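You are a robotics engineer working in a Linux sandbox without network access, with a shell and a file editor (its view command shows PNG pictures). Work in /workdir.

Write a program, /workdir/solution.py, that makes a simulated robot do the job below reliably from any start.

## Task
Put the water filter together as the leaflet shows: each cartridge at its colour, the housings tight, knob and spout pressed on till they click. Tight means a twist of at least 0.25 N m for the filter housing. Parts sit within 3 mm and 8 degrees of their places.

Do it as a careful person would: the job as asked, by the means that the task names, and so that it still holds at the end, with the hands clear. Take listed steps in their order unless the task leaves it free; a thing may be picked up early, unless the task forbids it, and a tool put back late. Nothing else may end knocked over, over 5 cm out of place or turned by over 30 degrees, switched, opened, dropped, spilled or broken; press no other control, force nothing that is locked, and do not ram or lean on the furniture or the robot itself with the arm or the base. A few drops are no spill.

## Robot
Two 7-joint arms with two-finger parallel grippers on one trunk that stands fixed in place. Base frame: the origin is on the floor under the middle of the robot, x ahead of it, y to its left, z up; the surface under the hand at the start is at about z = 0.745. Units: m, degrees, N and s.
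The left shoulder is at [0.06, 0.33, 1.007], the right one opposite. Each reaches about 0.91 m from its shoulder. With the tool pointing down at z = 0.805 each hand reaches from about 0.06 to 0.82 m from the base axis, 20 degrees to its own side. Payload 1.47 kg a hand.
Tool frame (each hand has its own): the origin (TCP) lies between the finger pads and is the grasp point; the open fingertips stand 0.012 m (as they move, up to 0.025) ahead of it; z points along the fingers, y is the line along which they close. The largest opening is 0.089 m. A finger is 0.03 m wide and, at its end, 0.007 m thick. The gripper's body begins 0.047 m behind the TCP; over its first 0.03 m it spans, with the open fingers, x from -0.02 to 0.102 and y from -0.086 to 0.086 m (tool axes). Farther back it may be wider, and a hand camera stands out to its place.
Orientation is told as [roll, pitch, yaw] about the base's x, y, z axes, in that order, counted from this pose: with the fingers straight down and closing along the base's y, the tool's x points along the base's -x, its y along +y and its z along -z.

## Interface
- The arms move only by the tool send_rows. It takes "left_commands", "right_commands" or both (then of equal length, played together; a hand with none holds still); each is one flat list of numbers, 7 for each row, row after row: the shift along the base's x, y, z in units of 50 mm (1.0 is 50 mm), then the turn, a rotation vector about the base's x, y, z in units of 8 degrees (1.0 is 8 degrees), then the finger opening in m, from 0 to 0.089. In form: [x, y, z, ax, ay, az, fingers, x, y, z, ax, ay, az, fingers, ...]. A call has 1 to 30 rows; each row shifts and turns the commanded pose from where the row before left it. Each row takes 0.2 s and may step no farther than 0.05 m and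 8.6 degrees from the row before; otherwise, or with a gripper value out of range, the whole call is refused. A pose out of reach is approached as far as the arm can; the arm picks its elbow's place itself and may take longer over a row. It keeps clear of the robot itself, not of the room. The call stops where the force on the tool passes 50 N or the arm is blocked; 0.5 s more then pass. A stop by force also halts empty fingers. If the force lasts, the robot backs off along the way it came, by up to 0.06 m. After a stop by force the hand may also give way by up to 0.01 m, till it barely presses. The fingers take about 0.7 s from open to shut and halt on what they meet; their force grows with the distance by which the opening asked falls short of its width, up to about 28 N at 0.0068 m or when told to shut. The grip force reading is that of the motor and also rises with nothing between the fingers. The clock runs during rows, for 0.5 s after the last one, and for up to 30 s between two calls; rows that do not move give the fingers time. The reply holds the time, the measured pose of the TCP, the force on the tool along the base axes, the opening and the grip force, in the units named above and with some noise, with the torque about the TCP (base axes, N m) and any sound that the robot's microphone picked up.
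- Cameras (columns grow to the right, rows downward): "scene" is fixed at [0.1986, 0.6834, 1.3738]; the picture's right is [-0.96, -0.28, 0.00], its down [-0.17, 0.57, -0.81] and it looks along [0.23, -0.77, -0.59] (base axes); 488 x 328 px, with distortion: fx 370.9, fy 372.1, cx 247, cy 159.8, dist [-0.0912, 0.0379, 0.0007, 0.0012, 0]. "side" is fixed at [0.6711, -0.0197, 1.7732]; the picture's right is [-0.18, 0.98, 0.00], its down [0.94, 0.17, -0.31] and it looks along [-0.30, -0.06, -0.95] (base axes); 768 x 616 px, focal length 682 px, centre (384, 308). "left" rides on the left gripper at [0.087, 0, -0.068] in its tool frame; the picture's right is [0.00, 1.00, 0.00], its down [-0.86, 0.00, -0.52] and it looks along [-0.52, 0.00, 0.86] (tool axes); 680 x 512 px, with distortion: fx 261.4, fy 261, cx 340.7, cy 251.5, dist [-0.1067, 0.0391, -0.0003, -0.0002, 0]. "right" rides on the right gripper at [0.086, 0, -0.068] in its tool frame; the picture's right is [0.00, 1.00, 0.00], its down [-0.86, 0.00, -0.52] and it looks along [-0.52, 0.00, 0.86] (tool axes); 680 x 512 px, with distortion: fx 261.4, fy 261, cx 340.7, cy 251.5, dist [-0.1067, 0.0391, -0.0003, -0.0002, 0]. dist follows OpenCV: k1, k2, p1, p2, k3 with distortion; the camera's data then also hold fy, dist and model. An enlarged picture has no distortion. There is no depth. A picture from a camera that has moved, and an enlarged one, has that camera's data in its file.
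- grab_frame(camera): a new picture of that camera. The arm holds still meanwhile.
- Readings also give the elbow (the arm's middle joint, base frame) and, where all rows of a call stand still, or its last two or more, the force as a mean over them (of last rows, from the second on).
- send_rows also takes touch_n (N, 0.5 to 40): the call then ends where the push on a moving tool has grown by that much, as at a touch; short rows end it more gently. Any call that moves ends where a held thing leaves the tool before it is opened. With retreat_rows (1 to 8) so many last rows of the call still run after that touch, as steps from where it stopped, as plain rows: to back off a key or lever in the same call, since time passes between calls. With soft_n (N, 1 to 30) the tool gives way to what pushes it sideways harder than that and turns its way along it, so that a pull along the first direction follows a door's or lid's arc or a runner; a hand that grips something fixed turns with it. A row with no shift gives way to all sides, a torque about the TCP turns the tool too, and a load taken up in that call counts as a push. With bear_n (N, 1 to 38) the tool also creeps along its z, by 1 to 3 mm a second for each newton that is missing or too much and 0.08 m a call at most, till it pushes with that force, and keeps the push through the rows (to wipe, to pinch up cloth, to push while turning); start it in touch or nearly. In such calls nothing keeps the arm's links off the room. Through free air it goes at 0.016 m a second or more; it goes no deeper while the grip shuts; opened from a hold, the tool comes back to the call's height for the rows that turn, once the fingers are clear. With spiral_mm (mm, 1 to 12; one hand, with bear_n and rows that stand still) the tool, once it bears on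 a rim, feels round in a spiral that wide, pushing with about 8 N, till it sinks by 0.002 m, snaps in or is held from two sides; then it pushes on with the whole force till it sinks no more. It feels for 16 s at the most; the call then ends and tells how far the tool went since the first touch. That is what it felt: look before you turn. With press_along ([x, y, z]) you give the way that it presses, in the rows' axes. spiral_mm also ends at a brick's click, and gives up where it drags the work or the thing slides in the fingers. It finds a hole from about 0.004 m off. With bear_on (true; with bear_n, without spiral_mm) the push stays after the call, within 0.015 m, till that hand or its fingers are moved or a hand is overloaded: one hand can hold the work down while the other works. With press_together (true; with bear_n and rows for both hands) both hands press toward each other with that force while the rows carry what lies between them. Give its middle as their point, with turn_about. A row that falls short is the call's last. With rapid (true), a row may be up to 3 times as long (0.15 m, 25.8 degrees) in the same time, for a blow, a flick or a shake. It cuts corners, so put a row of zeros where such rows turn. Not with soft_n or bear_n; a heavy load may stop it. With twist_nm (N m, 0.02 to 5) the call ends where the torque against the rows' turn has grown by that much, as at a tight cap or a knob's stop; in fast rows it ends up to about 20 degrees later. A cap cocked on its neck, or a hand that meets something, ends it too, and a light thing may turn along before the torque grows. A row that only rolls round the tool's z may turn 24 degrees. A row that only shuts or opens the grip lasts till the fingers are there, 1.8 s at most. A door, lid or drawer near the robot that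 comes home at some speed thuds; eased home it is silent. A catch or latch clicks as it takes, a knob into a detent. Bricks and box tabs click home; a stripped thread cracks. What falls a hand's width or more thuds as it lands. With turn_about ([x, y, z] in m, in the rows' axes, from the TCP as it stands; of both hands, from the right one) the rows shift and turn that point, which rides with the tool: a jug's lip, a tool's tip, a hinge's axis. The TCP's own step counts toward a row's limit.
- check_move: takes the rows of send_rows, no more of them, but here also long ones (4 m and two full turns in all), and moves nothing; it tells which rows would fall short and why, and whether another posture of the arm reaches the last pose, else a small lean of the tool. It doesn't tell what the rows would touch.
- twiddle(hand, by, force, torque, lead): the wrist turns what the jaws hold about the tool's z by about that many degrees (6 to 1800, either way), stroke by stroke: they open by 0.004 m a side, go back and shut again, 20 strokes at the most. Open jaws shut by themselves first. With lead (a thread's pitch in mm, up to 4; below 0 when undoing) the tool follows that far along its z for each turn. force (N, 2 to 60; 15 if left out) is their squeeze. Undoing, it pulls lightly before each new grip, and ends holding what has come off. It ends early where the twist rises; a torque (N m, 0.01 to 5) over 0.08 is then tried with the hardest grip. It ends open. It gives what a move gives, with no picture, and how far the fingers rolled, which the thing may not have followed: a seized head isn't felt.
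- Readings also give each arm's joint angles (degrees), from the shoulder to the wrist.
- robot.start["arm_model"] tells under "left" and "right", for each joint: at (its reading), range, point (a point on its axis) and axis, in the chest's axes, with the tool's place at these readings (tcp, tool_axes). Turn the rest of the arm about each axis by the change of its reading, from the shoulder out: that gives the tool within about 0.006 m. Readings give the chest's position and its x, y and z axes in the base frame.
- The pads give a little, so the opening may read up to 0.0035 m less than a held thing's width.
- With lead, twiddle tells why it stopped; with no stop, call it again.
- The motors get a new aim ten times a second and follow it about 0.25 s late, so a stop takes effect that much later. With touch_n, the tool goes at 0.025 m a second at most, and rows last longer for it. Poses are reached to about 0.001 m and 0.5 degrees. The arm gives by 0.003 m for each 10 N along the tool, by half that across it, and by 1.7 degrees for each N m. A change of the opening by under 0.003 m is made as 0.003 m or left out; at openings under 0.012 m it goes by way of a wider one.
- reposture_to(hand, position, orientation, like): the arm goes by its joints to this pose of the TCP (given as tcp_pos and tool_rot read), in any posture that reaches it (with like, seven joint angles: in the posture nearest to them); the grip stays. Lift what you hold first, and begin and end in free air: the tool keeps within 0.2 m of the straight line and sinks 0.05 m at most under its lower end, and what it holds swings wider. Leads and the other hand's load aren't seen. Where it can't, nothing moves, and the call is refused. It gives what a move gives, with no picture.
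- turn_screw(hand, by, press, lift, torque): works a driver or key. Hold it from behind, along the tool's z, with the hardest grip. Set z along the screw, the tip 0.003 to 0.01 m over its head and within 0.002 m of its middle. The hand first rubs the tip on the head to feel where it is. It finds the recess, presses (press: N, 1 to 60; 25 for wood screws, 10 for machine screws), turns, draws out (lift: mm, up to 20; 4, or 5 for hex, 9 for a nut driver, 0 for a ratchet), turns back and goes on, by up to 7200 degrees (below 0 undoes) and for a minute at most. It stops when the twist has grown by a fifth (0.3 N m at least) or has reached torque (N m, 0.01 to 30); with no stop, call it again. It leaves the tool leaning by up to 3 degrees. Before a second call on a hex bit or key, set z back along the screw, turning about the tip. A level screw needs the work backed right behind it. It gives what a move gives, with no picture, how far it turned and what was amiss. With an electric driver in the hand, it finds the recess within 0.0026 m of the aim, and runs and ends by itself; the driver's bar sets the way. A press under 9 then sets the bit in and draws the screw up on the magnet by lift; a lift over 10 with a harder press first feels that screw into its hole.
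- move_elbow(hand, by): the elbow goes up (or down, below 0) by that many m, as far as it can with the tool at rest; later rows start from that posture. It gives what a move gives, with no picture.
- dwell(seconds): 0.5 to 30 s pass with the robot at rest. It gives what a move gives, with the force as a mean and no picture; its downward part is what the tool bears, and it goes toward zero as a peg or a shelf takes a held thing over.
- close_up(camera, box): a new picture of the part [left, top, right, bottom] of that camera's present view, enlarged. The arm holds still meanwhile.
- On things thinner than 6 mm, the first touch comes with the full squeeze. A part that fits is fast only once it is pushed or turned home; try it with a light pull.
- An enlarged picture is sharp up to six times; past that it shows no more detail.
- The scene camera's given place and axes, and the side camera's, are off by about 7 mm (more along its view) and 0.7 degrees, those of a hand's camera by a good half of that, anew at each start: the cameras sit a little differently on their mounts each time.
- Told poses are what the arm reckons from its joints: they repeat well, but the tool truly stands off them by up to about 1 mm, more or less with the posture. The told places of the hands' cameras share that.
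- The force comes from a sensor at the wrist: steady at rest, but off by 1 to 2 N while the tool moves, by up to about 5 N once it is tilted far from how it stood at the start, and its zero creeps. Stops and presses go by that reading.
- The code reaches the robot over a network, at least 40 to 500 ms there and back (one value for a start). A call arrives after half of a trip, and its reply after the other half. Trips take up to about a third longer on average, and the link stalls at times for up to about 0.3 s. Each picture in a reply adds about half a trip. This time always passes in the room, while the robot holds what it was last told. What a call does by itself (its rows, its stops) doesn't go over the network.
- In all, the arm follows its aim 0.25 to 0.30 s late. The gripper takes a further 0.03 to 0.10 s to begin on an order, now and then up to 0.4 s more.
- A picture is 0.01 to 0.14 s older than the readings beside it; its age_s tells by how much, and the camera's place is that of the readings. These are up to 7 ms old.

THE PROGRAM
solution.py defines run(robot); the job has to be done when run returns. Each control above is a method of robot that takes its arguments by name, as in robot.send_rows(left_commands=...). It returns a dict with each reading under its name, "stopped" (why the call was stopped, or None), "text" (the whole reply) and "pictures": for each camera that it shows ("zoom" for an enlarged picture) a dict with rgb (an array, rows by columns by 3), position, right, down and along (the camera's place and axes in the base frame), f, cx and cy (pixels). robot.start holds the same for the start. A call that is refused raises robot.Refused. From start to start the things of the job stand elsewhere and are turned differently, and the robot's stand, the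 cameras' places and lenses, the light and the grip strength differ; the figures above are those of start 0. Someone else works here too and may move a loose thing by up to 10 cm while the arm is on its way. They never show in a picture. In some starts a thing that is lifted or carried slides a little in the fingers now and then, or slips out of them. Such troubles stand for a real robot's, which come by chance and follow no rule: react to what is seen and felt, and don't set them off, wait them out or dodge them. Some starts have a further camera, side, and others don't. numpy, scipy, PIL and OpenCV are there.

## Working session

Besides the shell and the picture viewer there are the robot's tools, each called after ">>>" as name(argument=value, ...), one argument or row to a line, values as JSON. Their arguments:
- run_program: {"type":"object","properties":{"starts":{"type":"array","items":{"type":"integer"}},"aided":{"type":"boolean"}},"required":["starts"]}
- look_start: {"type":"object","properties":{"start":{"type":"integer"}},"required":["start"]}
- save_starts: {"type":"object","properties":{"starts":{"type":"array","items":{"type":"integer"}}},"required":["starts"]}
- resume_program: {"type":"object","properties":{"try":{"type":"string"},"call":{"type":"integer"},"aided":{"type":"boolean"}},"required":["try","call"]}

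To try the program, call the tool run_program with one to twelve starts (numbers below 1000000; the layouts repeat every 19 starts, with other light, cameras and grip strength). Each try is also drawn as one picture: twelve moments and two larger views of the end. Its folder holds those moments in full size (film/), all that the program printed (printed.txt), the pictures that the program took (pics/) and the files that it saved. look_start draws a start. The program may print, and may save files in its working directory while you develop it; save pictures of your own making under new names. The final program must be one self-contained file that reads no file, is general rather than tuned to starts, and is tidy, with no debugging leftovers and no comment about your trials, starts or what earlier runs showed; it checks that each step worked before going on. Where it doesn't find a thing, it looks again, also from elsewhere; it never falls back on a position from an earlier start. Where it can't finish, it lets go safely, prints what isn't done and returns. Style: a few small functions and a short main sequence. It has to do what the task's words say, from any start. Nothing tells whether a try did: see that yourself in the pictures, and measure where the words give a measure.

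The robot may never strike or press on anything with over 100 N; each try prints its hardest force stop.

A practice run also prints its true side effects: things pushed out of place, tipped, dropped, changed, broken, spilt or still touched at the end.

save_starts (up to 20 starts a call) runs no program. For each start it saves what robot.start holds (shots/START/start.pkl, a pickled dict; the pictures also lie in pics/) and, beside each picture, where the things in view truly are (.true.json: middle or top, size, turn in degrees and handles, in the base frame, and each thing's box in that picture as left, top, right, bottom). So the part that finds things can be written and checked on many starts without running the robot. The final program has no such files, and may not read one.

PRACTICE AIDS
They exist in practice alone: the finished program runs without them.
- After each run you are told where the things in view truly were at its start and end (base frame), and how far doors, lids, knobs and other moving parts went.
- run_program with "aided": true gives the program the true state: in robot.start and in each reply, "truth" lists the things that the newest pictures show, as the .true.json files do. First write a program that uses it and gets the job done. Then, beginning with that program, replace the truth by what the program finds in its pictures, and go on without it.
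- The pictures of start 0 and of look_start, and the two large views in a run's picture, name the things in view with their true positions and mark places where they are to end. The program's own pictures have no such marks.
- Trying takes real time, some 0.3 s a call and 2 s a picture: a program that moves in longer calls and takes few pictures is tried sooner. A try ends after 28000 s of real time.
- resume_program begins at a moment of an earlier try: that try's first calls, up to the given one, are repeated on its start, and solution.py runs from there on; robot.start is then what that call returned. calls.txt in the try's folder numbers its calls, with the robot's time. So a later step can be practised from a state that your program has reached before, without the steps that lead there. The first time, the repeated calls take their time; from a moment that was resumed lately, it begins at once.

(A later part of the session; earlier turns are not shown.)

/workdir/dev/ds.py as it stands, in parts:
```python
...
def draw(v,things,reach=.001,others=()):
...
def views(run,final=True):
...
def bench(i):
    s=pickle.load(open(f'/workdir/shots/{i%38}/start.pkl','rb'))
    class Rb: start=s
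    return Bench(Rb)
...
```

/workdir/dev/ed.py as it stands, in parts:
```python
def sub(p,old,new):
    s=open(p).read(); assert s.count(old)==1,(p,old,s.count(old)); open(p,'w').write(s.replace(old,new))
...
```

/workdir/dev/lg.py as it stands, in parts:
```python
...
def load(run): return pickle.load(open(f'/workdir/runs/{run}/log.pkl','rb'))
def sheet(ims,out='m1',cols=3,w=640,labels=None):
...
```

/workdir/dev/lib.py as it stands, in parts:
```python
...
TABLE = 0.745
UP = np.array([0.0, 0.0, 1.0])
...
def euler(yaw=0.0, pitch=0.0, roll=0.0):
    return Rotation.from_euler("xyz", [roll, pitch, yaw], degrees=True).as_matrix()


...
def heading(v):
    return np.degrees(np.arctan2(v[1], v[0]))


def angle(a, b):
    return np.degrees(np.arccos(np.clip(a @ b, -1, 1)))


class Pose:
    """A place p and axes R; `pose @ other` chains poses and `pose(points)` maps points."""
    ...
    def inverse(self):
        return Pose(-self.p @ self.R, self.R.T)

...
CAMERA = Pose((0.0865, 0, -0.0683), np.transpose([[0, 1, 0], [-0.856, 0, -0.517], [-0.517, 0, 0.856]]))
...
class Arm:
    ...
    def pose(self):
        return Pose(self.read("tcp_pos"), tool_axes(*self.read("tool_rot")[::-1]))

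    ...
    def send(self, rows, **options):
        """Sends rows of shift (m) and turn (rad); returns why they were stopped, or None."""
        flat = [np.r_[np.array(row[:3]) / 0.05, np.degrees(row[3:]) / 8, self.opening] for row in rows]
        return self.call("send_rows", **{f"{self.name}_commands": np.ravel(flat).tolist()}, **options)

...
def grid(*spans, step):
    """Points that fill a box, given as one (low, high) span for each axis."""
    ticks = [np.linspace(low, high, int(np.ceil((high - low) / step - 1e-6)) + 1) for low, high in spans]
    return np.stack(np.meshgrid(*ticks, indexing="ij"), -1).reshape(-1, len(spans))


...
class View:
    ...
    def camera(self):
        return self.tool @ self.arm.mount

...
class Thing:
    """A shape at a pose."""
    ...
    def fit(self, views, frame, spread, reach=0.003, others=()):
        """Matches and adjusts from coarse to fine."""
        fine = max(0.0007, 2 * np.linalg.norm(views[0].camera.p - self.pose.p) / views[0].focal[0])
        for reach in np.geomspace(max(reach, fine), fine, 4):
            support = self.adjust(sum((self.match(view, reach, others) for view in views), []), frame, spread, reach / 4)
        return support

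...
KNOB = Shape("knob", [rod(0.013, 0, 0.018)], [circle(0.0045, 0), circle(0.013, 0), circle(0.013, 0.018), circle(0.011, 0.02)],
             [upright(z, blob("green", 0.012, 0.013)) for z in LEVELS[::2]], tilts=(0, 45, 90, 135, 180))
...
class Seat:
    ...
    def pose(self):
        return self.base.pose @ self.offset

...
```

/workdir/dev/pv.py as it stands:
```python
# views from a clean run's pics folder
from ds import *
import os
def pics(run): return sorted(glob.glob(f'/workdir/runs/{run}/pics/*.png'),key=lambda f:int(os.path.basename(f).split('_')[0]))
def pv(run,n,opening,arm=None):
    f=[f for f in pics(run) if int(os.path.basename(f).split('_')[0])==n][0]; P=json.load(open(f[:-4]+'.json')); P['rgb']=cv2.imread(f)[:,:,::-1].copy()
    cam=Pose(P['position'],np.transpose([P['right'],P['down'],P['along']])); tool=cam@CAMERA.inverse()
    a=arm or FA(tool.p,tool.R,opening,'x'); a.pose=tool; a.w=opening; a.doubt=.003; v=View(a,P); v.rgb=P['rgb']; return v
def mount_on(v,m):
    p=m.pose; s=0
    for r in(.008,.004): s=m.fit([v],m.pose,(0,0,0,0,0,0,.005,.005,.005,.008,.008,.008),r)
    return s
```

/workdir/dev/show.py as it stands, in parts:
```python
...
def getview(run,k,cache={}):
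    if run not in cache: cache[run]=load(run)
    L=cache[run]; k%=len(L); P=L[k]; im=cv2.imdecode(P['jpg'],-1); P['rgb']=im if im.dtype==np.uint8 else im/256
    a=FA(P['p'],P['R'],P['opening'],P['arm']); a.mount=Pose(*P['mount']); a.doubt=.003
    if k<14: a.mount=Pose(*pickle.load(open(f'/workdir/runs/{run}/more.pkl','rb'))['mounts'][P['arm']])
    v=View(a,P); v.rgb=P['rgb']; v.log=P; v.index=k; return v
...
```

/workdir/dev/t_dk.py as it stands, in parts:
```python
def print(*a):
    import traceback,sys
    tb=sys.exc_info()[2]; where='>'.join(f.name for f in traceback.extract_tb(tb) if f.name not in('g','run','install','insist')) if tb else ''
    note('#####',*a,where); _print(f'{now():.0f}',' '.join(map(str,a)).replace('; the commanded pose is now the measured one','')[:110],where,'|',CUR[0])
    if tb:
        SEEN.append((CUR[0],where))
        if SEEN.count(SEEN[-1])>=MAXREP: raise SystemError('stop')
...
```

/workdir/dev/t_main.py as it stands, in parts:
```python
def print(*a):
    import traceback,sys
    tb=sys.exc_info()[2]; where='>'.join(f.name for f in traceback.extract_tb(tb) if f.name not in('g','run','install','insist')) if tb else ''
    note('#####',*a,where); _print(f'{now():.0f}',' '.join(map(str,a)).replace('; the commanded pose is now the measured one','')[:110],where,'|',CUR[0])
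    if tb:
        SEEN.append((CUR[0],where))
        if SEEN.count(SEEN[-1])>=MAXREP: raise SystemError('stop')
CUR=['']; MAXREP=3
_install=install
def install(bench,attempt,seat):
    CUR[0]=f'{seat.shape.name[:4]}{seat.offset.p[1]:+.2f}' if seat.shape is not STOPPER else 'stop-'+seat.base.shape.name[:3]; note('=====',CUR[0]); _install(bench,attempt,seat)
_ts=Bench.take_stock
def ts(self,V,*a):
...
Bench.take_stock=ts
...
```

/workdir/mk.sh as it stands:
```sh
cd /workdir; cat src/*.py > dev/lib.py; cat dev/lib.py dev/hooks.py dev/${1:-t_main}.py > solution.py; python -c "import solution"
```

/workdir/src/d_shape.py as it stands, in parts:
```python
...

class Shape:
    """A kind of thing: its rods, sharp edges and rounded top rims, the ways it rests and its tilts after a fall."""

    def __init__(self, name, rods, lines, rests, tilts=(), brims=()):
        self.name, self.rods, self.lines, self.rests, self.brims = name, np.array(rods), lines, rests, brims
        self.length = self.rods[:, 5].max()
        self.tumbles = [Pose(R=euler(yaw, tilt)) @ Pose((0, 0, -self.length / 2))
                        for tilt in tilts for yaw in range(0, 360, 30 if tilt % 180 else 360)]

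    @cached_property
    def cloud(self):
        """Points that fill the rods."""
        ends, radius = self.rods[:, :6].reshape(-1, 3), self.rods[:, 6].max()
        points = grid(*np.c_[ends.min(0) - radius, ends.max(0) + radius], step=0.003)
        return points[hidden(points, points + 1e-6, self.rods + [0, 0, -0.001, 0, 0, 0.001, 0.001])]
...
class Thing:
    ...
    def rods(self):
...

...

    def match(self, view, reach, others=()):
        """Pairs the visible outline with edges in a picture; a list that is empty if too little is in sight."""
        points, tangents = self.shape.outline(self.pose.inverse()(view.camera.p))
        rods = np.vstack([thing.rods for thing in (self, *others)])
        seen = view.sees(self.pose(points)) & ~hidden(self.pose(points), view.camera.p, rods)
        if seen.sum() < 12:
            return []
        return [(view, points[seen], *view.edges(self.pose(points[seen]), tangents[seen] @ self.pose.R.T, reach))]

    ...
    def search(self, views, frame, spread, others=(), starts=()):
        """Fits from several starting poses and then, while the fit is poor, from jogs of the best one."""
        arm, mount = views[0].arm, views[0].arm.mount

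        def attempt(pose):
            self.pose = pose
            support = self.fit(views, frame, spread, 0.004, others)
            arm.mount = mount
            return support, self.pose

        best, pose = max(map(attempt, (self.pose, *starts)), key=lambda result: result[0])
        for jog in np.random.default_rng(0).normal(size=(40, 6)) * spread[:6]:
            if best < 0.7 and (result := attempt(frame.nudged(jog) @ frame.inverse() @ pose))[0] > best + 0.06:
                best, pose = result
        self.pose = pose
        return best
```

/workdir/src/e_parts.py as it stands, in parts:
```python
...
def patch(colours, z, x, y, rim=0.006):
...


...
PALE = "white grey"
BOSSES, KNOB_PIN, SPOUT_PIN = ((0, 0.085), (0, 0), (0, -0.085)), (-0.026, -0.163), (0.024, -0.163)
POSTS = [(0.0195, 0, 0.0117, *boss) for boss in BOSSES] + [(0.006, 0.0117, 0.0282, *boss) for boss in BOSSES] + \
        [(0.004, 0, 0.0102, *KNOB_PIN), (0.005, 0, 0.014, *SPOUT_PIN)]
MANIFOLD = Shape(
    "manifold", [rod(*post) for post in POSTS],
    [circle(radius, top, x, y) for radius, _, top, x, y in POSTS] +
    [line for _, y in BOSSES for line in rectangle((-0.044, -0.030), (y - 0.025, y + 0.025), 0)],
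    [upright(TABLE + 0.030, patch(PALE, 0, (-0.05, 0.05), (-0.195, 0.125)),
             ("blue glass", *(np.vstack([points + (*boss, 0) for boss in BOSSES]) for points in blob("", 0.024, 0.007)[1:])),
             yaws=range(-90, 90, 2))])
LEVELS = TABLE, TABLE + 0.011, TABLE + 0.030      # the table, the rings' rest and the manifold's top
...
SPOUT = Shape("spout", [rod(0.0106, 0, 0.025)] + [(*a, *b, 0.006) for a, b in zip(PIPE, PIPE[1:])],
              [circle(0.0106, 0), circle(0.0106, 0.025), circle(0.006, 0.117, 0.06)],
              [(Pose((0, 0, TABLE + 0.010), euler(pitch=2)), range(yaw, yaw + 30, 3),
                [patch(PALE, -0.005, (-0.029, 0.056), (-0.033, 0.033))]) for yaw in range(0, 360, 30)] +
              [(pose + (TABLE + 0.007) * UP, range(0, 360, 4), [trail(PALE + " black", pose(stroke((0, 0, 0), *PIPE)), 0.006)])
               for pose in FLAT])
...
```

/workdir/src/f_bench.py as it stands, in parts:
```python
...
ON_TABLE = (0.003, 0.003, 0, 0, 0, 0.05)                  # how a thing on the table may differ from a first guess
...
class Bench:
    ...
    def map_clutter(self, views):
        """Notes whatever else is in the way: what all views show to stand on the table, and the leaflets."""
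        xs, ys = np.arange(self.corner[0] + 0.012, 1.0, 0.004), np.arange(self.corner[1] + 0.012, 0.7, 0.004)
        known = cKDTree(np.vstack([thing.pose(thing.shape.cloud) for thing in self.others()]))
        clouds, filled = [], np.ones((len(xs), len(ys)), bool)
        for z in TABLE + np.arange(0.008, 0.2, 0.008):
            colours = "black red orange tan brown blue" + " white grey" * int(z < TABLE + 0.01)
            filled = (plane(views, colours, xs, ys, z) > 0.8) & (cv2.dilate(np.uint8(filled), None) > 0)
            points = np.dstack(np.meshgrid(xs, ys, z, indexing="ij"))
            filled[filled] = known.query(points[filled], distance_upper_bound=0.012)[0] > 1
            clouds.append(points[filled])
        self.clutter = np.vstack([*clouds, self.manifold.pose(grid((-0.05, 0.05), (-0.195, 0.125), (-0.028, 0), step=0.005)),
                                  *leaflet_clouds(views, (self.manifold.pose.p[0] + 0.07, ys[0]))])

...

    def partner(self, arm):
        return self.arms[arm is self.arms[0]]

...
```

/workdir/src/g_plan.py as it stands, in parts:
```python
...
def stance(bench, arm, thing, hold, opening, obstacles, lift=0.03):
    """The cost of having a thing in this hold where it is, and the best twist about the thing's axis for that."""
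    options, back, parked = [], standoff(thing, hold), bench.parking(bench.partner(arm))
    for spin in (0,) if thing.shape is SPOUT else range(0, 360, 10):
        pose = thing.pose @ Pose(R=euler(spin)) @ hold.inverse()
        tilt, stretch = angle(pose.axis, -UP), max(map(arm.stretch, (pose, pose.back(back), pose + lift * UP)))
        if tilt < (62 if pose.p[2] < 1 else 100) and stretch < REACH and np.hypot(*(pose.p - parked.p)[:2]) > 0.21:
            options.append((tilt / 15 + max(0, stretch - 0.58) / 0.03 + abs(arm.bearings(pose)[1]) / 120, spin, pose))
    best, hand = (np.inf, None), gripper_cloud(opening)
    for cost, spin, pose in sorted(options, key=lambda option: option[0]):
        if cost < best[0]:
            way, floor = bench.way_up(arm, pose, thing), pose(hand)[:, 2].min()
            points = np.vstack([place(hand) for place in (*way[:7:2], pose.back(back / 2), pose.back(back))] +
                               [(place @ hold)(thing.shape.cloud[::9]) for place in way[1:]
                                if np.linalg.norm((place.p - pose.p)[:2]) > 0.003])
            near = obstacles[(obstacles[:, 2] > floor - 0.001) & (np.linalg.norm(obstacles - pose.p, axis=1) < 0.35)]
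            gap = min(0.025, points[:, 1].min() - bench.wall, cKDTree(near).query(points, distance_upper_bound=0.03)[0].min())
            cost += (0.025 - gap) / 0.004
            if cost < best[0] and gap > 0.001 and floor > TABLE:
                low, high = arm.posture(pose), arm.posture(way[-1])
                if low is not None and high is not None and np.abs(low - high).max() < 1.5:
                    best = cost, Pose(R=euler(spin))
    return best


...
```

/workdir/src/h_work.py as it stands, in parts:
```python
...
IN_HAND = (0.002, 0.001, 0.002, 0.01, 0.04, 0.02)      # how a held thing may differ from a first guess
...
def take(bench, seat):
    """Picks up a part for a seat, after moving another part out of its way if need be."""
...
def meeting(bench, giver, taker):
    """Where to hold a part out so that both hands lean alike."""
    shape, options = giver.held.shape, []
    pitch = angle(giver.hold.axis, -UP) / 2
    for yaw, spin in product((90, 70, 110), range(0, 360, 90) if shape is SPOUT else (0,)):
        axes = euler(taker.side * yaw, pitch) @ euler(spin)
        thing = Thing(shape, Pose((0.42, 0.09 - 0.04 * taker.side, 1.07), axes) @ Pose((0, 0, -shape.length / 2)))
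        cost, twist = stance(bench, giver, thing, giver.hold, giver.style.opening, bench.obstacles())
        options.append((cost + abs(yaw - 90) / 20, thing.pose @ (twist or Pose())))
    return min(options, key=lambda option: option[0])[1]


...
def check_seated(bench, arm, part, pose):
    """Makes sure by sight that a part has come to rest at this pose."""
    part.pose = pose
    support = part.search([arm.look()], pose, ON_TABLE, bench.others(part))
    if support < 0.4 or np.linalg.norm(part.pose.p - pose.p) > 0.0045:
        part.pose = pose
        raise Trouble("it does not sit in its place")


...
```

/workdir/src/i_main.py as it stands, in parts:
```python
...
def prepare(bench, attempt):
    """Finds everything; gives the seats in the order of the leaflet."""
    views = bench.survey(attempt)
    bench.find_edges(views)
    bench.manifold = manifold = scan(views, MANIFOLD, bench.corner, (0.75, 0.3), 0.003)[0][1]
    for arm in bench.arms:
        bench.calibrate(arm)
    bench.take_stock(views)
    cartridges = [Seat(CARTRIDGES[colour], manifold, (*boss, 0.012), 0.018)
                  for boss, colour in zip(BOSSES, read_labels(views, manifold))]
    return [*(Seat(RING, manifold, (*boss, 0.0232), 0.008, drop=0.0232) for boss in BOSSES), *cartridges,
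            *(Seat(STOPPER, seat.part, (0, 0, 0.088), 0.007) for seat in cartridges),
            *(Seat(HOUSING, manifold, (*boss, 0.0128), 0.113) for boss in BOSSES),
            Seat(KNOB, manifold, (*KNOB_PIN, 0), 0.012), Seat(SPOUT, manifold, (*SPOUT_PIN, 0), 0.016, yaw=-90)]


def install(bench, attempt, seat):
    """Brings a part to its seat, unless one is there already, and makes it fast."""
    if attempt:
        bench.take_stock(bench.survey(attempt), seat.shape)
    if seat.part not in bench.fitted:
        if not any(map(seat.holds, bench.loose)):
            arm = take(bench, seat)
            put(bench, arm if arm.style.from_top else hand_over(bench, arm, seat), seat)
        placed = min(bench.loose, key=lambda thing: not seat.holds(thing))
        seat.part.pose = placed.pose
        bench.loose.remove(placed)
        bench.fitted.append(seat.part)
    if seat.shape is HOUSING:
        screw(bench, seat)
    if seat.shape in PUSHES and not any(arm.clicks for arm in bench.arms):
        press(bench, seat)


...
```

```bash
cd /workdir; cat dev/lg.py | head -40; cd dev; python - <<'E'
from pv import *
run='039_start63'
for f in pics(run)[-130:]:
    P=json.load(open(f[:-4]+'.json')); cam=Pose(P['position'],np.transpose([P['right'],P['down'],P['along']])); tool=cam@CAMERA.inverse()
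    if np.hypot(tool.p[0]-.461,tool.p[1]+.154)<.08 and tool.p[2]<.95: print(os.path.basename(f),tool.p.round(4),heading(-tool.R[:,0]).round(1),angle(tool.axis,-UP).round(1),round(P['f']))
E
```

```text
import pickle, cv2, numpy as np
def load(run): return pickle.load(open(f'/workdir/runs/{run}/log.pkl','rb'))
def sheet(ims,out='m1',cols=3,w=640,labels=None):
    t=[]
    for k,i in enumerate(ims):
        i=i['rgb'] if isinstance(i,dict) else i
        if i.ndim==2: i=np.dstack([i]*3)
        if i.dtype!=np.uint8: i=np.clip(i*255,0,255).astype(np.uint8)
        h=int(w*.753); s=min(w/i.shape[1],h/i.shape[0])
        j=cv2.resize(i,(int(i.shape[1]*s),int(i.shape[0]*s)),interpolation=cv2.INTER_AREA if s<1 else cv2.INTER_LINEAR)
        c=np.zeros((h,w,3),np.uint8); c[:j.shape[0],:j.shape[1]]=j[:h,:w]
        cv2.putText(c,str(labels[k] if labels else k),(3,14),0,.5,(255,255,0),1); t.append(c)
    while len(t)%cols: t.append(np.zeros_like(t[0]))
    cv2.imwrite(f'/workdir/view/{out}.png',np.vstack([np.hstack(t[i:i+cols]) for i in range(0,len(t),cols)])[:,:,::-1])
602_zoom.png [ 0.4704 -0.151   0.8229] -160.2 12.0 492
648_zoom.png [ 0.4713 -0.1489  0.8221] -159.9 12.2 492
693_zoom.png [ 0.471  -0.1502  0.8226] -160.3 12.1 492
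739_zoom.png [ 0.4708 -0.1494  0.8238] -160.0 12.1 492
783_zoom.png [ 0.471  -0.1507  0.8222] -159.9 12.4 492
795_zoom.png [ 0.4987 -0.1297  0.8385] 70.2 11.6 492
808_zoom.png [ 0.4943 -0.1389  0.8512] 70.1 12.4 492
```

```bash
cd /workdir/dev; cat > t_63.py <<'E'
from pv import *
run='039_start63'; ims=[]; a=None
N=(602,648,693,739,783)
for n in N:
    v=pv(run,n,.044); R=[]
    for dx,dy in product((-.004,0,.004),repeat=2):
        t=Thing(KNOB,Pose((.461+dx,-.154+dy,TABLE))); s=t.fit([v],Pose(t.middle),(.003,.003,.003,0,0,0),.004); R.append((s,t))
    s,t=max(R,key=lambda r:r[0]); print(n,np.median(v.rgb),round(s,2),t.pose.p.round(4)); ims.append(draw(v,[t]))
ims.append(v.rgb)
sheet(ims,w=600)
E
python t_63.py; ls ../runs/039_start63/pics | grep png | sed -n '/^59[0-9]/,/^61/p' | tr '\n' ' '; sed -n 585,650p ../runs/039_start63/calls.txt | tr '\n' ';'
```

```text
602 56.0 0.57 [ 0.4673 -0.1574  0.7496]
648 45.0 0.5 [ 0.4518 -0.1553  0.7405]
693 51.0 0.52 [ 0.466  -0.1578  0.7482]
739 52.0 0.49 [ 0.4523 -0.1551  0.7412]
783 53.0 0.55 [ 0.4686 -0.1568  0.7505]
585 1543.0 s send_rows;586 1544.5 s send_rows;587 1549.4 s reposture_to;588 1560.9 s send_rows;589 1561.2 s close_up;590 1565.3 s send_rows;591 1566.8 s send_rows;592 1567.9 s send_rows;593 1570.8 s reposture_to;594 1572.8 s send_rows;595 1576.2 s reposture_to;596 1577.4 s send_rows;597 1577.8 s grab_frame;598 1578.4 s grab_frame;599 1580.5 s reposture_to;600 1581.8 s send_rows;601 1584.0 s reposture_to;602 1586.1 s send_rows;603 1586.5 s grab_frame;604 1587.0 s grab_frame;605 1591.6 s reposture_to;606 1592.9 s send_rows;607 1596.1 s reposture_to;608 1597.4 s send_rows;609 1597.7 s grab_frame;610 1598.3 s grab_frame;611 1607.4 s reposture_to;612 1608.7 s send_rows;613 1614.4 s reposture_to;614 1615.7 s send_rows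;615 1617.0 s send_rows;616 1617.3 s close_up;617 1622.8 s reposture_to;618 1624.1 s send_rows;619 1625.4 s send_rows;620 1625.7 s close_up;621 1632.9 s reposture_to;622 1634.2 s send_rows;623 1635.5 s send_rows;624 1635.8 s close_up;625 1641.4 s reposture_to;626 1642.7 s send_rows;627 1644.0 s send_rows;628 1644.3 s close_up;629 1674.4 s send_rows;630 1677.7 s reposture_to;631 1689.0 s send_rows;632 1689.3 s close_up;633 1693.5 s send_rows;634 1694.6 s send_rows;635 1696.1 s send_rows;636 1697.7 s reposture_to;637 1699.0 s send_rows;638 1703.2 s reposture_to;639 1704.5 s send_rows;640 1704.8 s grab_frame;641 1705.4 s grab_frame;642 1707.5 s reposture_to;643 1708.8 s send_rows;644 1710.2 s reposture_to;645 1711.5 s send_rows;646 1711.9 s grab_frame;647 1712.5 s grab_frame;648 1717.1 s reposture_to;649 1718.3 s send_rows;650 1721.5 s reposture_to;
```

View /workdir/view/m1.png

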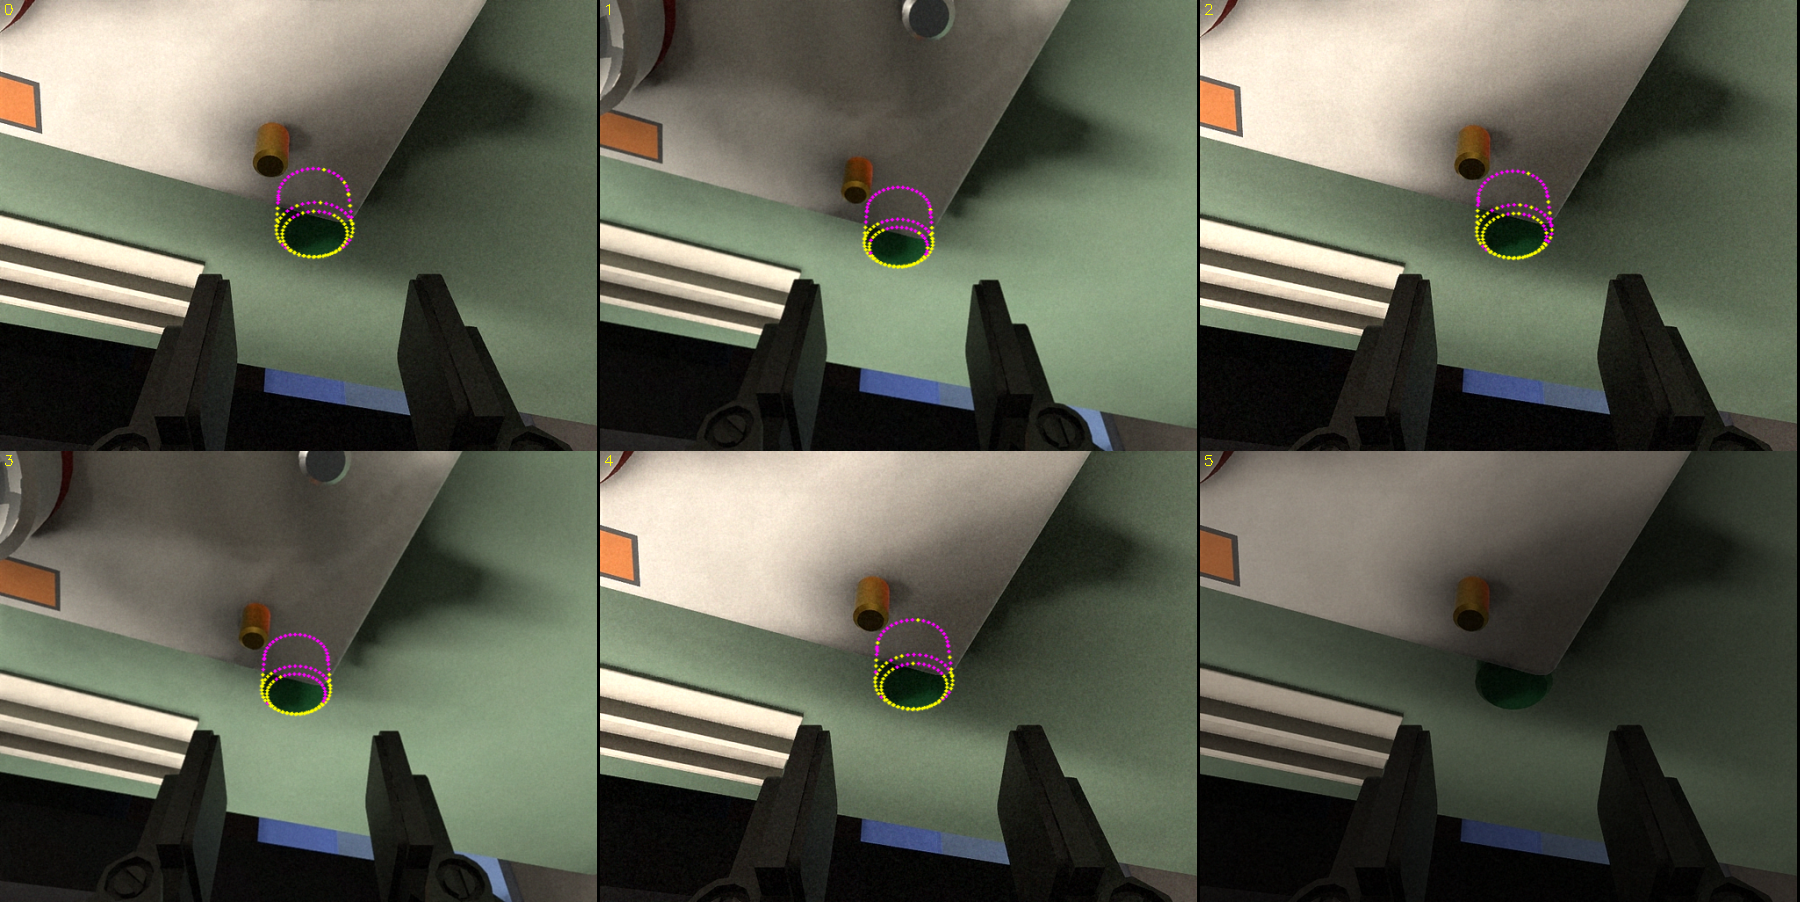

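```bash
cd /workdir; cat > /tmp/e.py <<'E'
import sys; sys.path.insert(0,'dev')
from ed import *
D='src/d_shape.py'; E='src/e_parts.py'; F='src/f_bench.py'; G='src/g_plan.py'; H='src/h_work.py'; I='src/i_main.py'
sub(D,'''class Shape:
    """A kind of thing: its rods, sharp edges and rounded top rims, the ways it rests and its tilts after a fall."""

    def __init__(self, name, rods, lines, rests, tilts=(), brims=()):
        self.name, self.rods, self.lines, self.rests, self.brims = name, np.array(rods), lines, rests, brims
        self.length = self.rods[:, 5].max()
''','''def covered(points, eye, deck):
    """Which points lie under a level rectangle at height zero, as seen from `eye`."""
    crossing = (points + (eye - points) * points[:, 2:] / (points[:, 2:] - eye[2]))[:, :2]
    low, high = np.transpose(deck)
    return (points[:, 2] < -0.003) & np.all((low < crossing) & (crossing < high), 1)


class Shape:
    """A kind of thing, with the ways it rests and its tilts after a fall.

    It is made of rods, sharp edges (lines), rounded top rims (brims) and maybe a flat top (deck).
    """

    def __init__(self, name, rods, lines, rests, tilts=(), brims=(), deck=None):
        self.name, self.rods, self.lines, self.rests = name, np.array(rods), lines, rests
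        self.brims, self.deck = brims, deck
        self.length, self.round = self.rods[:, 5].max(), not self.rods[:, :2].any()
''')
sub(D,'''    def match(self, view, reach, others=()):''','''    def is_at(self, pose):
        """Whether it has this pose; the turn of a round thing about its own axis does not count."""
        askew = np.linalg.norm(self.pose.R - pose.R, axis=0)[2 * self.shape.round:].max()
        return askew < 0.1 and np.linalg.norm(self.pose.p - pose.p) < 0.0045

    def match(self, view, reach, others=()):''')
sub(D,'''        if seen.sum() < 12:''','''        for thing in others:
            if thing.shape.deck:
                seen &= ~covered(*map(thing.pose.inverse(), (self.pose(points), view.camera.p)), thing.shape.deck)
        if seen.sum() < 12:''')
sub(D,'''        """Fits from several starting poses and then, while the fit is poor, from jogs of the best one."""
        arm, mount = views[0].arm, views[0].arm.mount
''','''        """Fits from several starting poses and headings and then, while the fit is poor, from jogs of the best one."""
        arm, mount, first = views[0].arm, views[0].arm.mount, self.pose
''')
sub(D,'''        for jog in np.random''','''        for yaw in () if self.shape.round else (6, -6, 12, -12, 18, -18, 24, -24):
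            if (result := attempt(Pose(first.p, euler(yaw) @ first.R)))[0] > best + 0.03:
                best, pose = result
        for jog in np.random''')
sub(D,"best, pose = max(map(attempt, (self.pose, *starts))","best, pose = max(map(attempt, (first, *starts))")
sub(E,'''POSTS = [''','''DECK = (-0.05, 0.05), (-0.195, 0.125)
POSTS = [''')
sub(E,"patch(PALE, 0, (-0.05, 0.05), (-0.195, 0.125))","patch(PALE, 0, *DECK)")
sub(E,"yaws=range(-90, 90, 2))])","yaws=range(-90, 90, 2))], deck=DECK)")
sub(F,"grid((-0.05, 0.05), (-0.195, 0.125), (-0.028, 0), step=0.005)","grid(*DECK, (-0.028, 0), step=0.005)")
sub(G,'''        return thing.shape is self.shape and np.abs(thing.pose.axis - self.pose.axis).max() < 0.12 and \\
            np.linalg.norm(thing.pose.p - self.pose.p + self.drop * UP) < 0.0045
''','''        return thing.shape is self.shape and thing.is_at(self.pose + -self.drop * UP)
''')
sub(G,"for spin in (0,) if thing.shape is SPOUT else range(0, 360, 10):","for spin in range(0, 360, 10) if thing.shape.round else (0,):")
sub(H,"range(0, 360, 90) if shape is SPOUT else (0,))","(0,) if shape.round else range(0, 360, 90))")
sub(H,"if support < 0.4 or np.linalg.norm(part.pose.p - pose.p) > 0.0045:","if support < 0.4 or not part.is_at(pose):")
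sub(I,'''            arm = take(bench, seat)
''','''            arm = take(bench, seat)
            bench.forget_clicks()
''')
sub(I,'''            for arm in bench.arms:
                arm.clicks = 0
''','''            bench.forget_clicks()
''')
sub(F,'''    def partner(self, arm):''','''    def forget_clicks(self):
        for arm in self.arms:
            arm.clicks = 0

    def partner(self, arm):''')
E
python /tmp/e.py; sh mk.sh; cd dev; cat > t_65b.py <<'E'
from pv import *
import time
m=Thing(MANIFOLD,Pose((.525,.035,.775))); run='039_start65'
V=[]; a=None
for n,o in((743,.089),(734,.072),(726,.089)):
    v=pv(run,n,o,a); a=v.arm; V.append(v)
print(mount_on(V[0],m))
for v,p,sp in zip(V,((.549,-.128,.775),(.549,-.128,.811)),(ON_TABLE,IN_HAND)):
    t=Thing(SPOUT,Pose(p,euler(-90))); P=t.pose; t0=time.time(); s=t.search([v],P if sp is ON_TABLE else v.tool,sp,[m]); print(round(s,2),t.pose.p.round(4),heading(t.pose.R[:,0]).round(1),angle(t.pose.axis,UP).round(1),t.is_at(P),time.time()-t0)
run='039_start63'
for n in (602,648,693,739,783):
    v=pv(run,n,.044); m=Thing(MANIFOLD,Pose((.525,.035,.775)))
    t=Thing(KNOB,Pose((.461,-.154,TABLE))); s=t.search([v],Pose(t.middle),(.003,.003,.003,0,0,0),[m]); print(n,round(s,2),t.pose.p.round(4))
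E
python t_65b.py; grep -n "manifold" ../runs/039_start63/*.txt | head
```

```text
0.3890784982935154
0.68 [ 0.5518 -0.1279  0.775 ] -102.5 0.0 False 0.8644683361053467
0.81 [ 0.5504 -0.1292  0.8088] -101.4 0.0 False 0.20394253730773926
602 0.71 [ 0.4633 -0.1586  0.7459]
648 0.82 [ 0.4513 -0.1555  0.7401]
693 0.75 [ 0.4641 -0.1584  0.7464]
739 0.78 [ 0.4514 -0.1554  0.7403]
783 0.79 [ 0.4677 -0.1571  0.7498]
```

```bash
cd /workdir; cat dev/t_main.py > dev/t_yaw.py; cat >> dev/t_yaw.py <<'E'
# practice only: spout alone, first put on askew and pushed home
_prepare=prepare; _line_up=line_up; _lower=lower; N=[0]; MAXREP=5
def prepare(bench,attempt): return _prepare(bench,attempt)[-1:]
def line_up(bench,arm,seat,twist):
    N[0]+=1
    return _line_up(bench,arm,seat,Pose(R=euler(12 if arm.side>0 else -12)) if N[0]==1 else twist)
def lower(arm,goal):
    _lower(arm,goal)
    if N[0]==1: arm.send([np.zeros(6)]*10,bear_n=32,press_along=[0,0,-1])
E
sh mk.sh t_yaw
```

```text
(no output)
```

>>> run_program(
  starts=[65,13,39],
)

```text
start 65: the program ran to its end; ended at 668 s after 327 calls; force stops 0; side effects: wf spout is still touched; picture: runs/040_start65/film.png
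truly, at the start (base frame, m): seal ring middle [0.406, 0.135, 0.758], turned -5.0 degrees; sediment cartridge middle [0.666, 0.225, 0.792], turned 140.0 degrees; cartridge stopper middle [0.634, 0.155, 0.757], turned -107.0 degrees; seal ring middle [0.398, 0.049, 0.758], turned -5.0 degrees; carbon cartridge middle [0.554, 0.319, 0.792], turned -155.0 degrees; cartridge stopper middle [0.467, 0.268, 0.757], turned -94.0 degrees; seal ring middle [0.389, -0.038, 0.758], turned -5.0 degrees; ceramic cartridge middle [0.374, 0.264, 0.792], turned 18.0 degrees; cartridge stopper middle [0.617, 0.328, 0.757], turned -97.0 degrees; filter housing middle [0.687, -0.292, 0.771], turned 0.0 degrees; filter housing middle [0.555, -0.333, 0.771], turned 78.0 degrees; filter housing middle [0.501, -0.206, 0.771], turned -89.0 degrees; swan spout middle [0.636, -0.025, 0.835], turned -101.0 degrees; tap knob middle [0.395, -0.133, 0.755], turned -122.0 degrees; seal rest middle [0.398, 0.049, 0.75], turned -95.0 degrees; ribbed roller middle [0.405, 0.46, 0.765], turned -90.0 degrees
truly, at the end (base frame, m): seal ring middle [0.406, 0.135, 0.758], turned -5.0 degrees; sediment cartridge middle [0.666, 0.225, 0.792], turned 140.0 degrees; cartridge stopper middle [0.634, 0.155, 0.757], turned -107.0 degrees; seal ring middle [0.398, 0.049, 0.758], turned -5.0 degrees; carbon cartridge middle [0.554, 0.319, 0.792], turned -155.0 degrees; cartridge stopper middle [0.467, 0.268, 0.757], turned -94.0 degrees; seal ring middle [0.389, -0.038, 0.758], turned -5.0 degrees; ceramic cartridge middle [0.374, 0.264, 0.792], turned 18.0 degrees; cartridge stopper middle [0.617, 0.328, 0.757], turned -97.0 degrees; filter housing middle [0.687, -0.292, 0.771], turned 0.0 degrees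; filter housing middle [0.555, -0.333, 0.771], turned 78.0 degrees; filter housing middle [0.501, -0.206, 0.771], turned -89.0 degrees; swan spout middle [0.606, -0.058, 0.835], turned -176.0 degrees; tap knob middle [0.395, -0.133, 0.755], turned -122.0 degrees; spout stand middle [0.626, -0.068, 0.759], turned -134.0 degrees; leaflet middle [0.848, 0.059, 0.878], turned -91.0 degrees
174 Trouble with the spout: the fingers did not close on it take>pick_up>seize | spou-0.16
271 Trouble with the spout: the fingers did not close on it take>pick_up>seize | spou-0.16
350 Trouble with the spout: the fingers met something on the way in take>pick_up>seize>close_in | spou-0.16
430 Trouble with the spout: the fingers met something on the way in take>pick_up>seize>close_in | spou-0.16
509 Trouble with the spout: the fingers met something on the way in take>pick_up>seize>close_in | spou-0.16
588 Trouble with the spout: the fingers met something on the way in take>pick_up>seize>close_in | spou-0.16
668 Trouble with the spout: the fingers met something on the way in take>pick_up>seize>close_in | spou-0.16

start 13: the program ran to its end; ended at 330 s after 161 calls; force stops 0; side effects: none; picture: runs/040_start13/film.png
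truly, at the start (base frame, m): seal ring middle [0.414, 0.13, 0.758], turned -7.0 degrees; sediment cartridge middle [0.714, 0.266, 0.792], turned -13.0 degrees; cartridge stopper middle [0.675, 0.192, 0.757], turned 157.0 degrees; seal ring middle [0.403, 0.044, 0.758], turned -7.0 degrees; carbon cartridge middle [0.608, 0.348, 0.792], turned 112.0 degrees; cartridge stopper middle [0.478, 0.299, 0.757], turned -30.0 degrees; seal ring middle [0.392, -0.043, 0.758], turned -7.0 degrees; ceramic cartridge middle [0.548, 0.285, 0.792], turned -15.0 degrees; cartridge stopper middle [0.432, 0.229, 0.757], turned -124.0 degrees; filter housing middle [0.562, -0.174, 0.771], turned -118.0 degrees; filter housing middle [0.63, -0.295, 0.771], turned 123.0 degrees; filter housing middle [0.422, -0.181, 0.771], turned 63.0 degrees; swan spout middle [0.635, -0.004, 0.835], turned -110.0 degrees; tap knob middle [0.35, -0.133, 0.755], turned -153.0 degrees; seal rest middle [0.403, 0.044, 0.75], turned -97.0 degrees; spout stand middle [0.641, 0.011, 0.759], turned -110.0 degrees
truly, at the end (base frame, m): seal ring middle [0.414, 0.13, 0.758], turned -7.0 degrees; sediment cartridge middle [0.714, 0.266, 0.792], turned -13.0 degrees; cartridge stopper middle [0.675, 0.192, 0.757], turned 157.0 degrees; seal ring middle [0.403, 0.044, 0.758], turned -7.0 degrees; carbon cartridge middle [0.608, 0.348, 0.792], turned 112.0 degrees; cartridge stopper middle [0.478, 0.299, 0.757], turned -30.0 degrees; seal ring middle [0.392, -0.043, 0.758], turned -7.0 degrees; ceramic cartridge middle [0.548, 0.285, 0.792], turned -15.0 degrees; cartridge stopper middle [0.432, 0.229, 0.757], turned -124.0 degrees; filter housing middle [0.562, -0.174, 0.771], turned -118.0 degrees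; filter housing middle [0.63, -0.295, 0.771], turned 123.0 degrees; filter housing middle [0.422, -0.181, 0.771], turned 63.0 degrees; swan spout middle [0.549, -0.106, 0.854], turned -90.0 degrees; tap knob middle [0.35, -0.133, 0.755], turned -153.0 degrees; spout stand middle [0.64, 0.011, 0.759], turned -110.0 degrees; leaflet middle [0.832, -0.038, 0.878], turned -93.0 degrees
205 Trouble with the spout: it does not sit in its place put>check_seated | spou-0.16

start 39: the program ran to its end; ended at 357 s after 196 calls; force stops 0; side effects: none; picture: runs/040_start39/film.png
truly, at the start (base frame, m): seal ring middle [0.435, 0.148, 0.758], turned -1.0 degrees; sediment cartridge middle [0.666, 0.189, 0.792], turned -19.0 degrees; cartridge stopper middle [0.522, 0.366, 0.757], turned 63.0 degrees; seal ring middle [0.433, 0.061, 0.758], turned -1.0 degrees; carbon cartridge middle [0.559, 0.269, 0.792], turned 19.0 degrees; cartridge stopper middle [0.738, 0.265, 0.757], turned -8.0 degrees; seal ring middle [0.431, -0.026, 0.758], turned -1.0 degrees; ceramic cartridge middle [0.466, 0.243, 0.792], turned -128.0 degrees; cartridge stopper middle [0.683, 0.08, 0.757], turned 53.0 degrees; filter housing middle [0.752, -0.243, 0.771], turned -129.0 degrees; filter housing middle [0.656, -0.266, 0.771], turned 76.0 degrees; filter housing middle [0.493, -0.254, 0.771], turned -6.0 degrees; swan spout middle [0.677, -0.065, 0.835], turned -78.0 degrees; tap knob middle [0.456, -0.13, 0.755], turned -68.0 degrees; seal rest middle [0.433, 0.061, 0.75], turned -91.0 degrees; spout stand middle [0.674, -0.05, 0.759], turned -78.0 degrees
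truly, at the end (base frame, m): seal ring middle [0.435, 0.148, 0.758], turned -1.0 degrees; sediment cartridge middle [0.666, 0.189, 0.792], turned -19.0 degrees; cartridge stopper middle [0.522, 0.366, 0.757], turned 63.0 degrees; seal ring middle [0.433, 0.061, 0.758], turned -1.0 degrees; carbon cartridge middle [0.559, 0.269, 0.792], turned 19.0 degrees; cartridge stopper middle [0.738, 0.265, 0.757], turned -8.0 degrees; seal ring middle [0.431, -0.026, 0.758], turned -1.0 degrees; ceramic cartridge middle [0.466, 0.243, 0.792], turned -128.0 degrees; cartridge stopper middle [0.683, 0.08, 0.757], turned 53.0 degrees; filter housing middle [0.752, -0.243, 0.771], turned -129.0 degrees; filter housing middle [0.656, -0.266, 0.771], turned 76.0 degrees; filter housing middle [0.493, -0.254, 0.771], turned -6.0 degrees; swan spout middle [0.599, -0.106, 0.854], turned -89.0 degrees; tap knob middle [0.456, -0.13, 0.755], turned -68.0 degrees; spout stand middle [0.674, -0.05, 0.759], turned -78.0 degrees; seal rest middle [0.433, 0.061, 0.75], turned -91.0 degrees
194 Trouble with the spout: it does not sit in its place put>check_seated | spou-0.16
```

```bash
cd /workdir; cat dev/n.sh; sh dev/n.sh 040_start65 0 360 190 | grep -v calibrate; cat dev/show.py
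```

```text
# n.sh RUN FROM TO  (time range)
awk -v a=$2 -v b=$3 '$1>=a && $1<=b' /workdir/runs/$1/notes.txt | grep -v "send_rows {'touch_n': 5}.*o 0.[0-9]*  *$" | sed -e 's/; the command.*//; s/stopped in row/row/; s/ (\(left\|right\) hand)//; s/the force on the tool changed by as much as was asked/TOUCH/; s/send_rows //; s/  */ /g' | cut -c1-${4:-170}
136 c68 fit examine v14 spout 0.66 d [-1. 0.3 1.2] r [-0.3 -0.3 14.5] at [0.6416 0.0049 0.7562] tilt 2
136 c68 stock v0 [('rin', 0.389, -0.038, 0.758, 0), ('rin', 0.397, 0.048, 0.758, 0), ('rin', 0.405, 0.134, 0.758, 0), ('sto', 0.467, 0.268, 0.757, 0), ('sto', 0.635, 0.155, 0.757, 0), ('sto'
136 c68 ===== spou-0.16
136 c68 choose spout [0.641 0.003 0.833] right tilt 2 roll -23 cpu 0.1
159 c74 fit find_again v16 spout 0.63 d [-0.9 -0.6 0. ] r [0. 0. 2.9] at [0.6407 0.0043 0.7563] tilt 2
174 c82 ##### Trouble with the spout: the fingers did not close on it take>pick_up>seize
176 c83 ===== spou-0.16
233 c113 fit examine v23 spout 0.64 d [ 6.2 -31.6 0. ] r [ -0.2 0.3 -38.6] at [ 0.6469 -0.0272 0.7564] tilt 1
233 c113 stock v17 [('rin', 0.389, -0.038, 0.758, 0), ('rin', 0.397, 0.048, 0.758, 0), ('rin', 0.405, 0.134, 0.758, 0), ('sto', 0.467, 0.268, 0.757, 0), ('sto', 0.619, 0.328, 0.757, 0), ('st
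233 c113 choose spout [ 0.646 -0.029 0.833] right tilt 1 roll -58 cpu 0.1
256 c119 fit find_again v25 spout 0.55 d [-1.6 0.8 0. ] r [-0. -0. 10.] at [ 0.6454 -0.0265 0.7563] tilt 1
271 c127 ##### Trouble with the spout: the fingers did not close on it take>pick_up>seize
273 c128 ===== spou-0.16
331 c158 fit examine v32 spout 0.70 d [ -8.6 -32.1 -0.3] r [ -3.7 -1.8 170. ] at [ 0.6367 -0.0585 0.756 ] tilt 2
331 c158 stock v26 [('rin', 0.389, -0.038, 0.758, 0), ('rin', 0.397, 0.048, 0.758, 0), ('rin', 0.405, 0.134, 0.758, 0), ('sto', 0.467, 0.268, 0.757, 0), ('sto', 0.619, 0.328, 0.757, 0), ('st
331 c158 choose spout [ 0.634 -0.058 0.833] right tilt 2 roll 121 cpu 0.1
342 c162 fit find_again v34 spout 0.49 d [-0.3 0.6 0. ] r [ -0. 0. -13.1] at [ 0.6364 -0.058 0.7563] tilt 2
350 c167 r {'touch_n': 5} [ 0.6524 -0.0352 0.9252] F [-0.2 -0.6 1. ] o 0.0888 row 2: TOUCH
350 c167 ##### Trouble with the spout: the fingers met something on the way in take>pick_up>seize>close_in
352 c168 ===== spou-0.16
# show.py RUN:VIEW ...   draws the views with their fits
from ds import *
import sys
SHP={s.name:s for s in list(KIT)+[MANIFOLD]}
def getview(run,k,cache={}):
    if run not in cache: cache[run]=load(run)
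    L=cache[run]; k%=len(L); P=L[k]; im=cv2.imdecode(P['jpg'],-1); P['rgb']=im if im.dtype==np.uint8 else im/256
    a=FA(P['p'],P['R'],P['opening'],P['arm']); a.mount=Pose(*P['mount']); a.doubt=.003
    if k<14: a.mount=Pose(*pickle.load(open(f'/workdir/runs/{run}/more.pkl','rb'))['mounts'][P['arm']])
    v=View(a,P); v.rgb=P['rgb']; v.log=P; v.index=k; return v
if __name__=='__main__':
    ims=[];lab=[];w=500
    for x in sys.argv[1:]:
        if ':' not in x: w=int(x); continue
        run,k=x.split(':'); run=run.replace('_','_start') if 'start' not in run else run; v=getview(run,int(k)); F=v.log['fits'][:4]
        ims.append(draw(v,[Thing(SHP[f[0]],Pose(*f[2])) for f in F])); lab.append(f'{x} t{v.log["t"]:.0f} '+' '.join(f'{f[3]:.2f}' for f in F))
    sheet(ims,cols=min(3,len(ims)),w=w,labels=lab)
```

View /workdir/runs/040_start65/film.png

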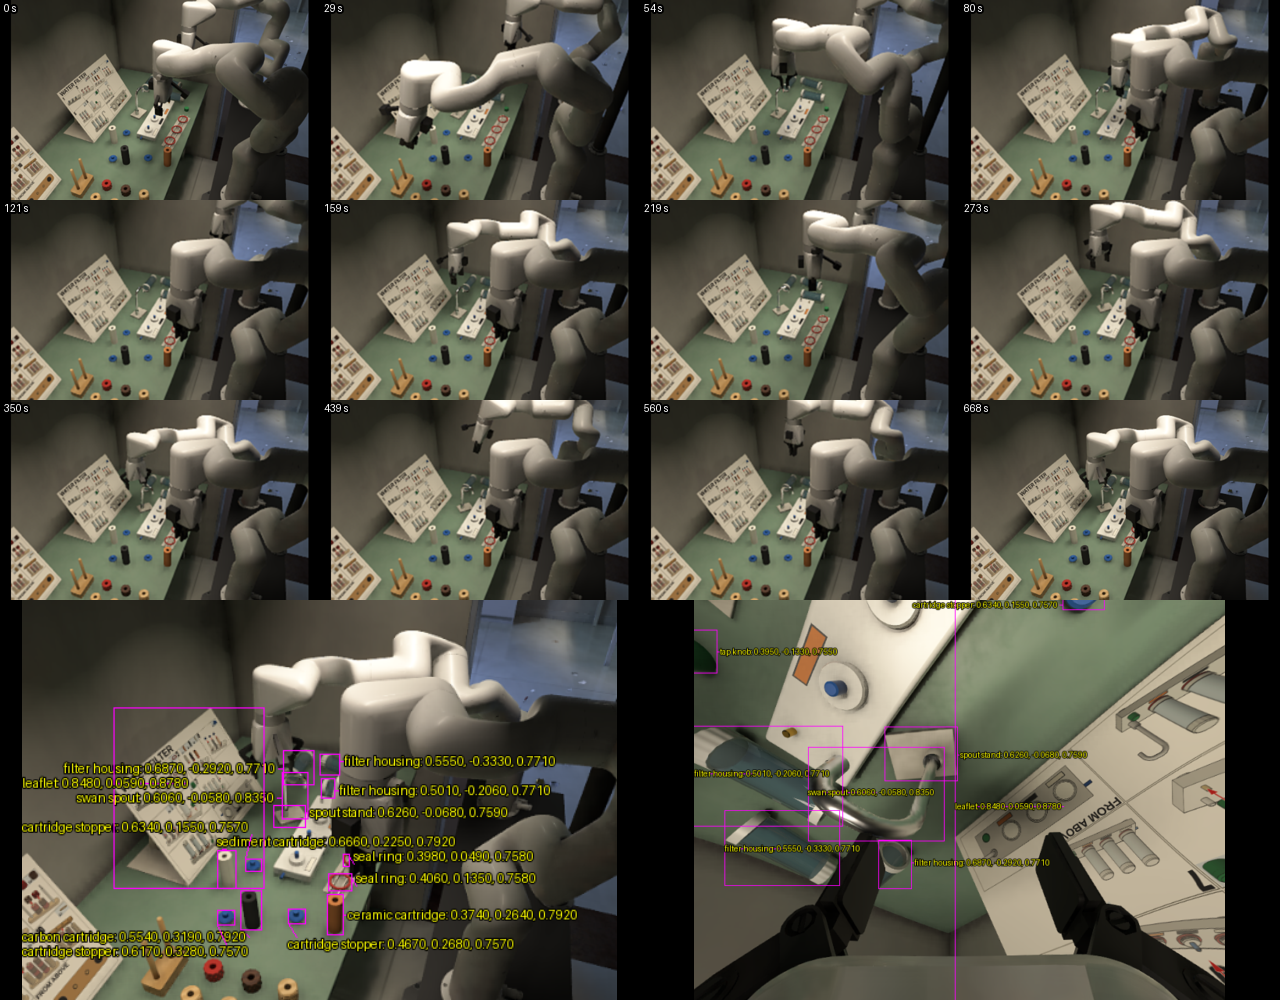

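```bash
cd /workdir/dev; cat > t_65c.py <<'E'
from show import *
run='040_start65'; ims=[]; lab=[]
for k in (14,15,16):
    v=getview(run,k); f=v.log['fits'][0]; P=Pose(*f[2]); print(k,heading(Pose(*f[1]).R[:,0]),heading(P.R[:,0]),P.p)
    ims.append(draw(v,[Thing(SPOUT,P)])); lab.append(f'{k} fit')
for k in (14,15,16):
    v=getview(run,k); t=Thing(SPOUT,Pose((.6416,.0045,.756),euler(-101)@euler(pitch=2))); s=t.fit([v],Pose(t.middle),(.002,.002,.002,.01,.01,.01)); print(k,s,heading(t.pose.R[:,0]),t.pose.p)
    ims.append(draw(v,[t])); lab.append(f'{k} true {s:.2f}')
sheet(ims,w=660,labels=lab)
E
python t_65c.py
```

```text
14 -100.95731474029793 -86.49166645163056 [0.6416079  0.00491979 0.75624756]
15 -100.95731474029793 -86.49166645163056 [0.6416079  0.00491979 0.75624756]
16 -86.49166645163056 -83.55515948847581 [0.64074787 0.00433446 0.75632156]
14 0.772020725388601 -100.66706151967779 [0.64271837 0.00594284 0.75409606]
15 0.6586826347305389 -101.66989119529755 [0.6421336  0.00253062 0.75209696]
16 0.7342342342342343 -101.34587109210659 [0.63870456 0.00564641 0.75400523]
```

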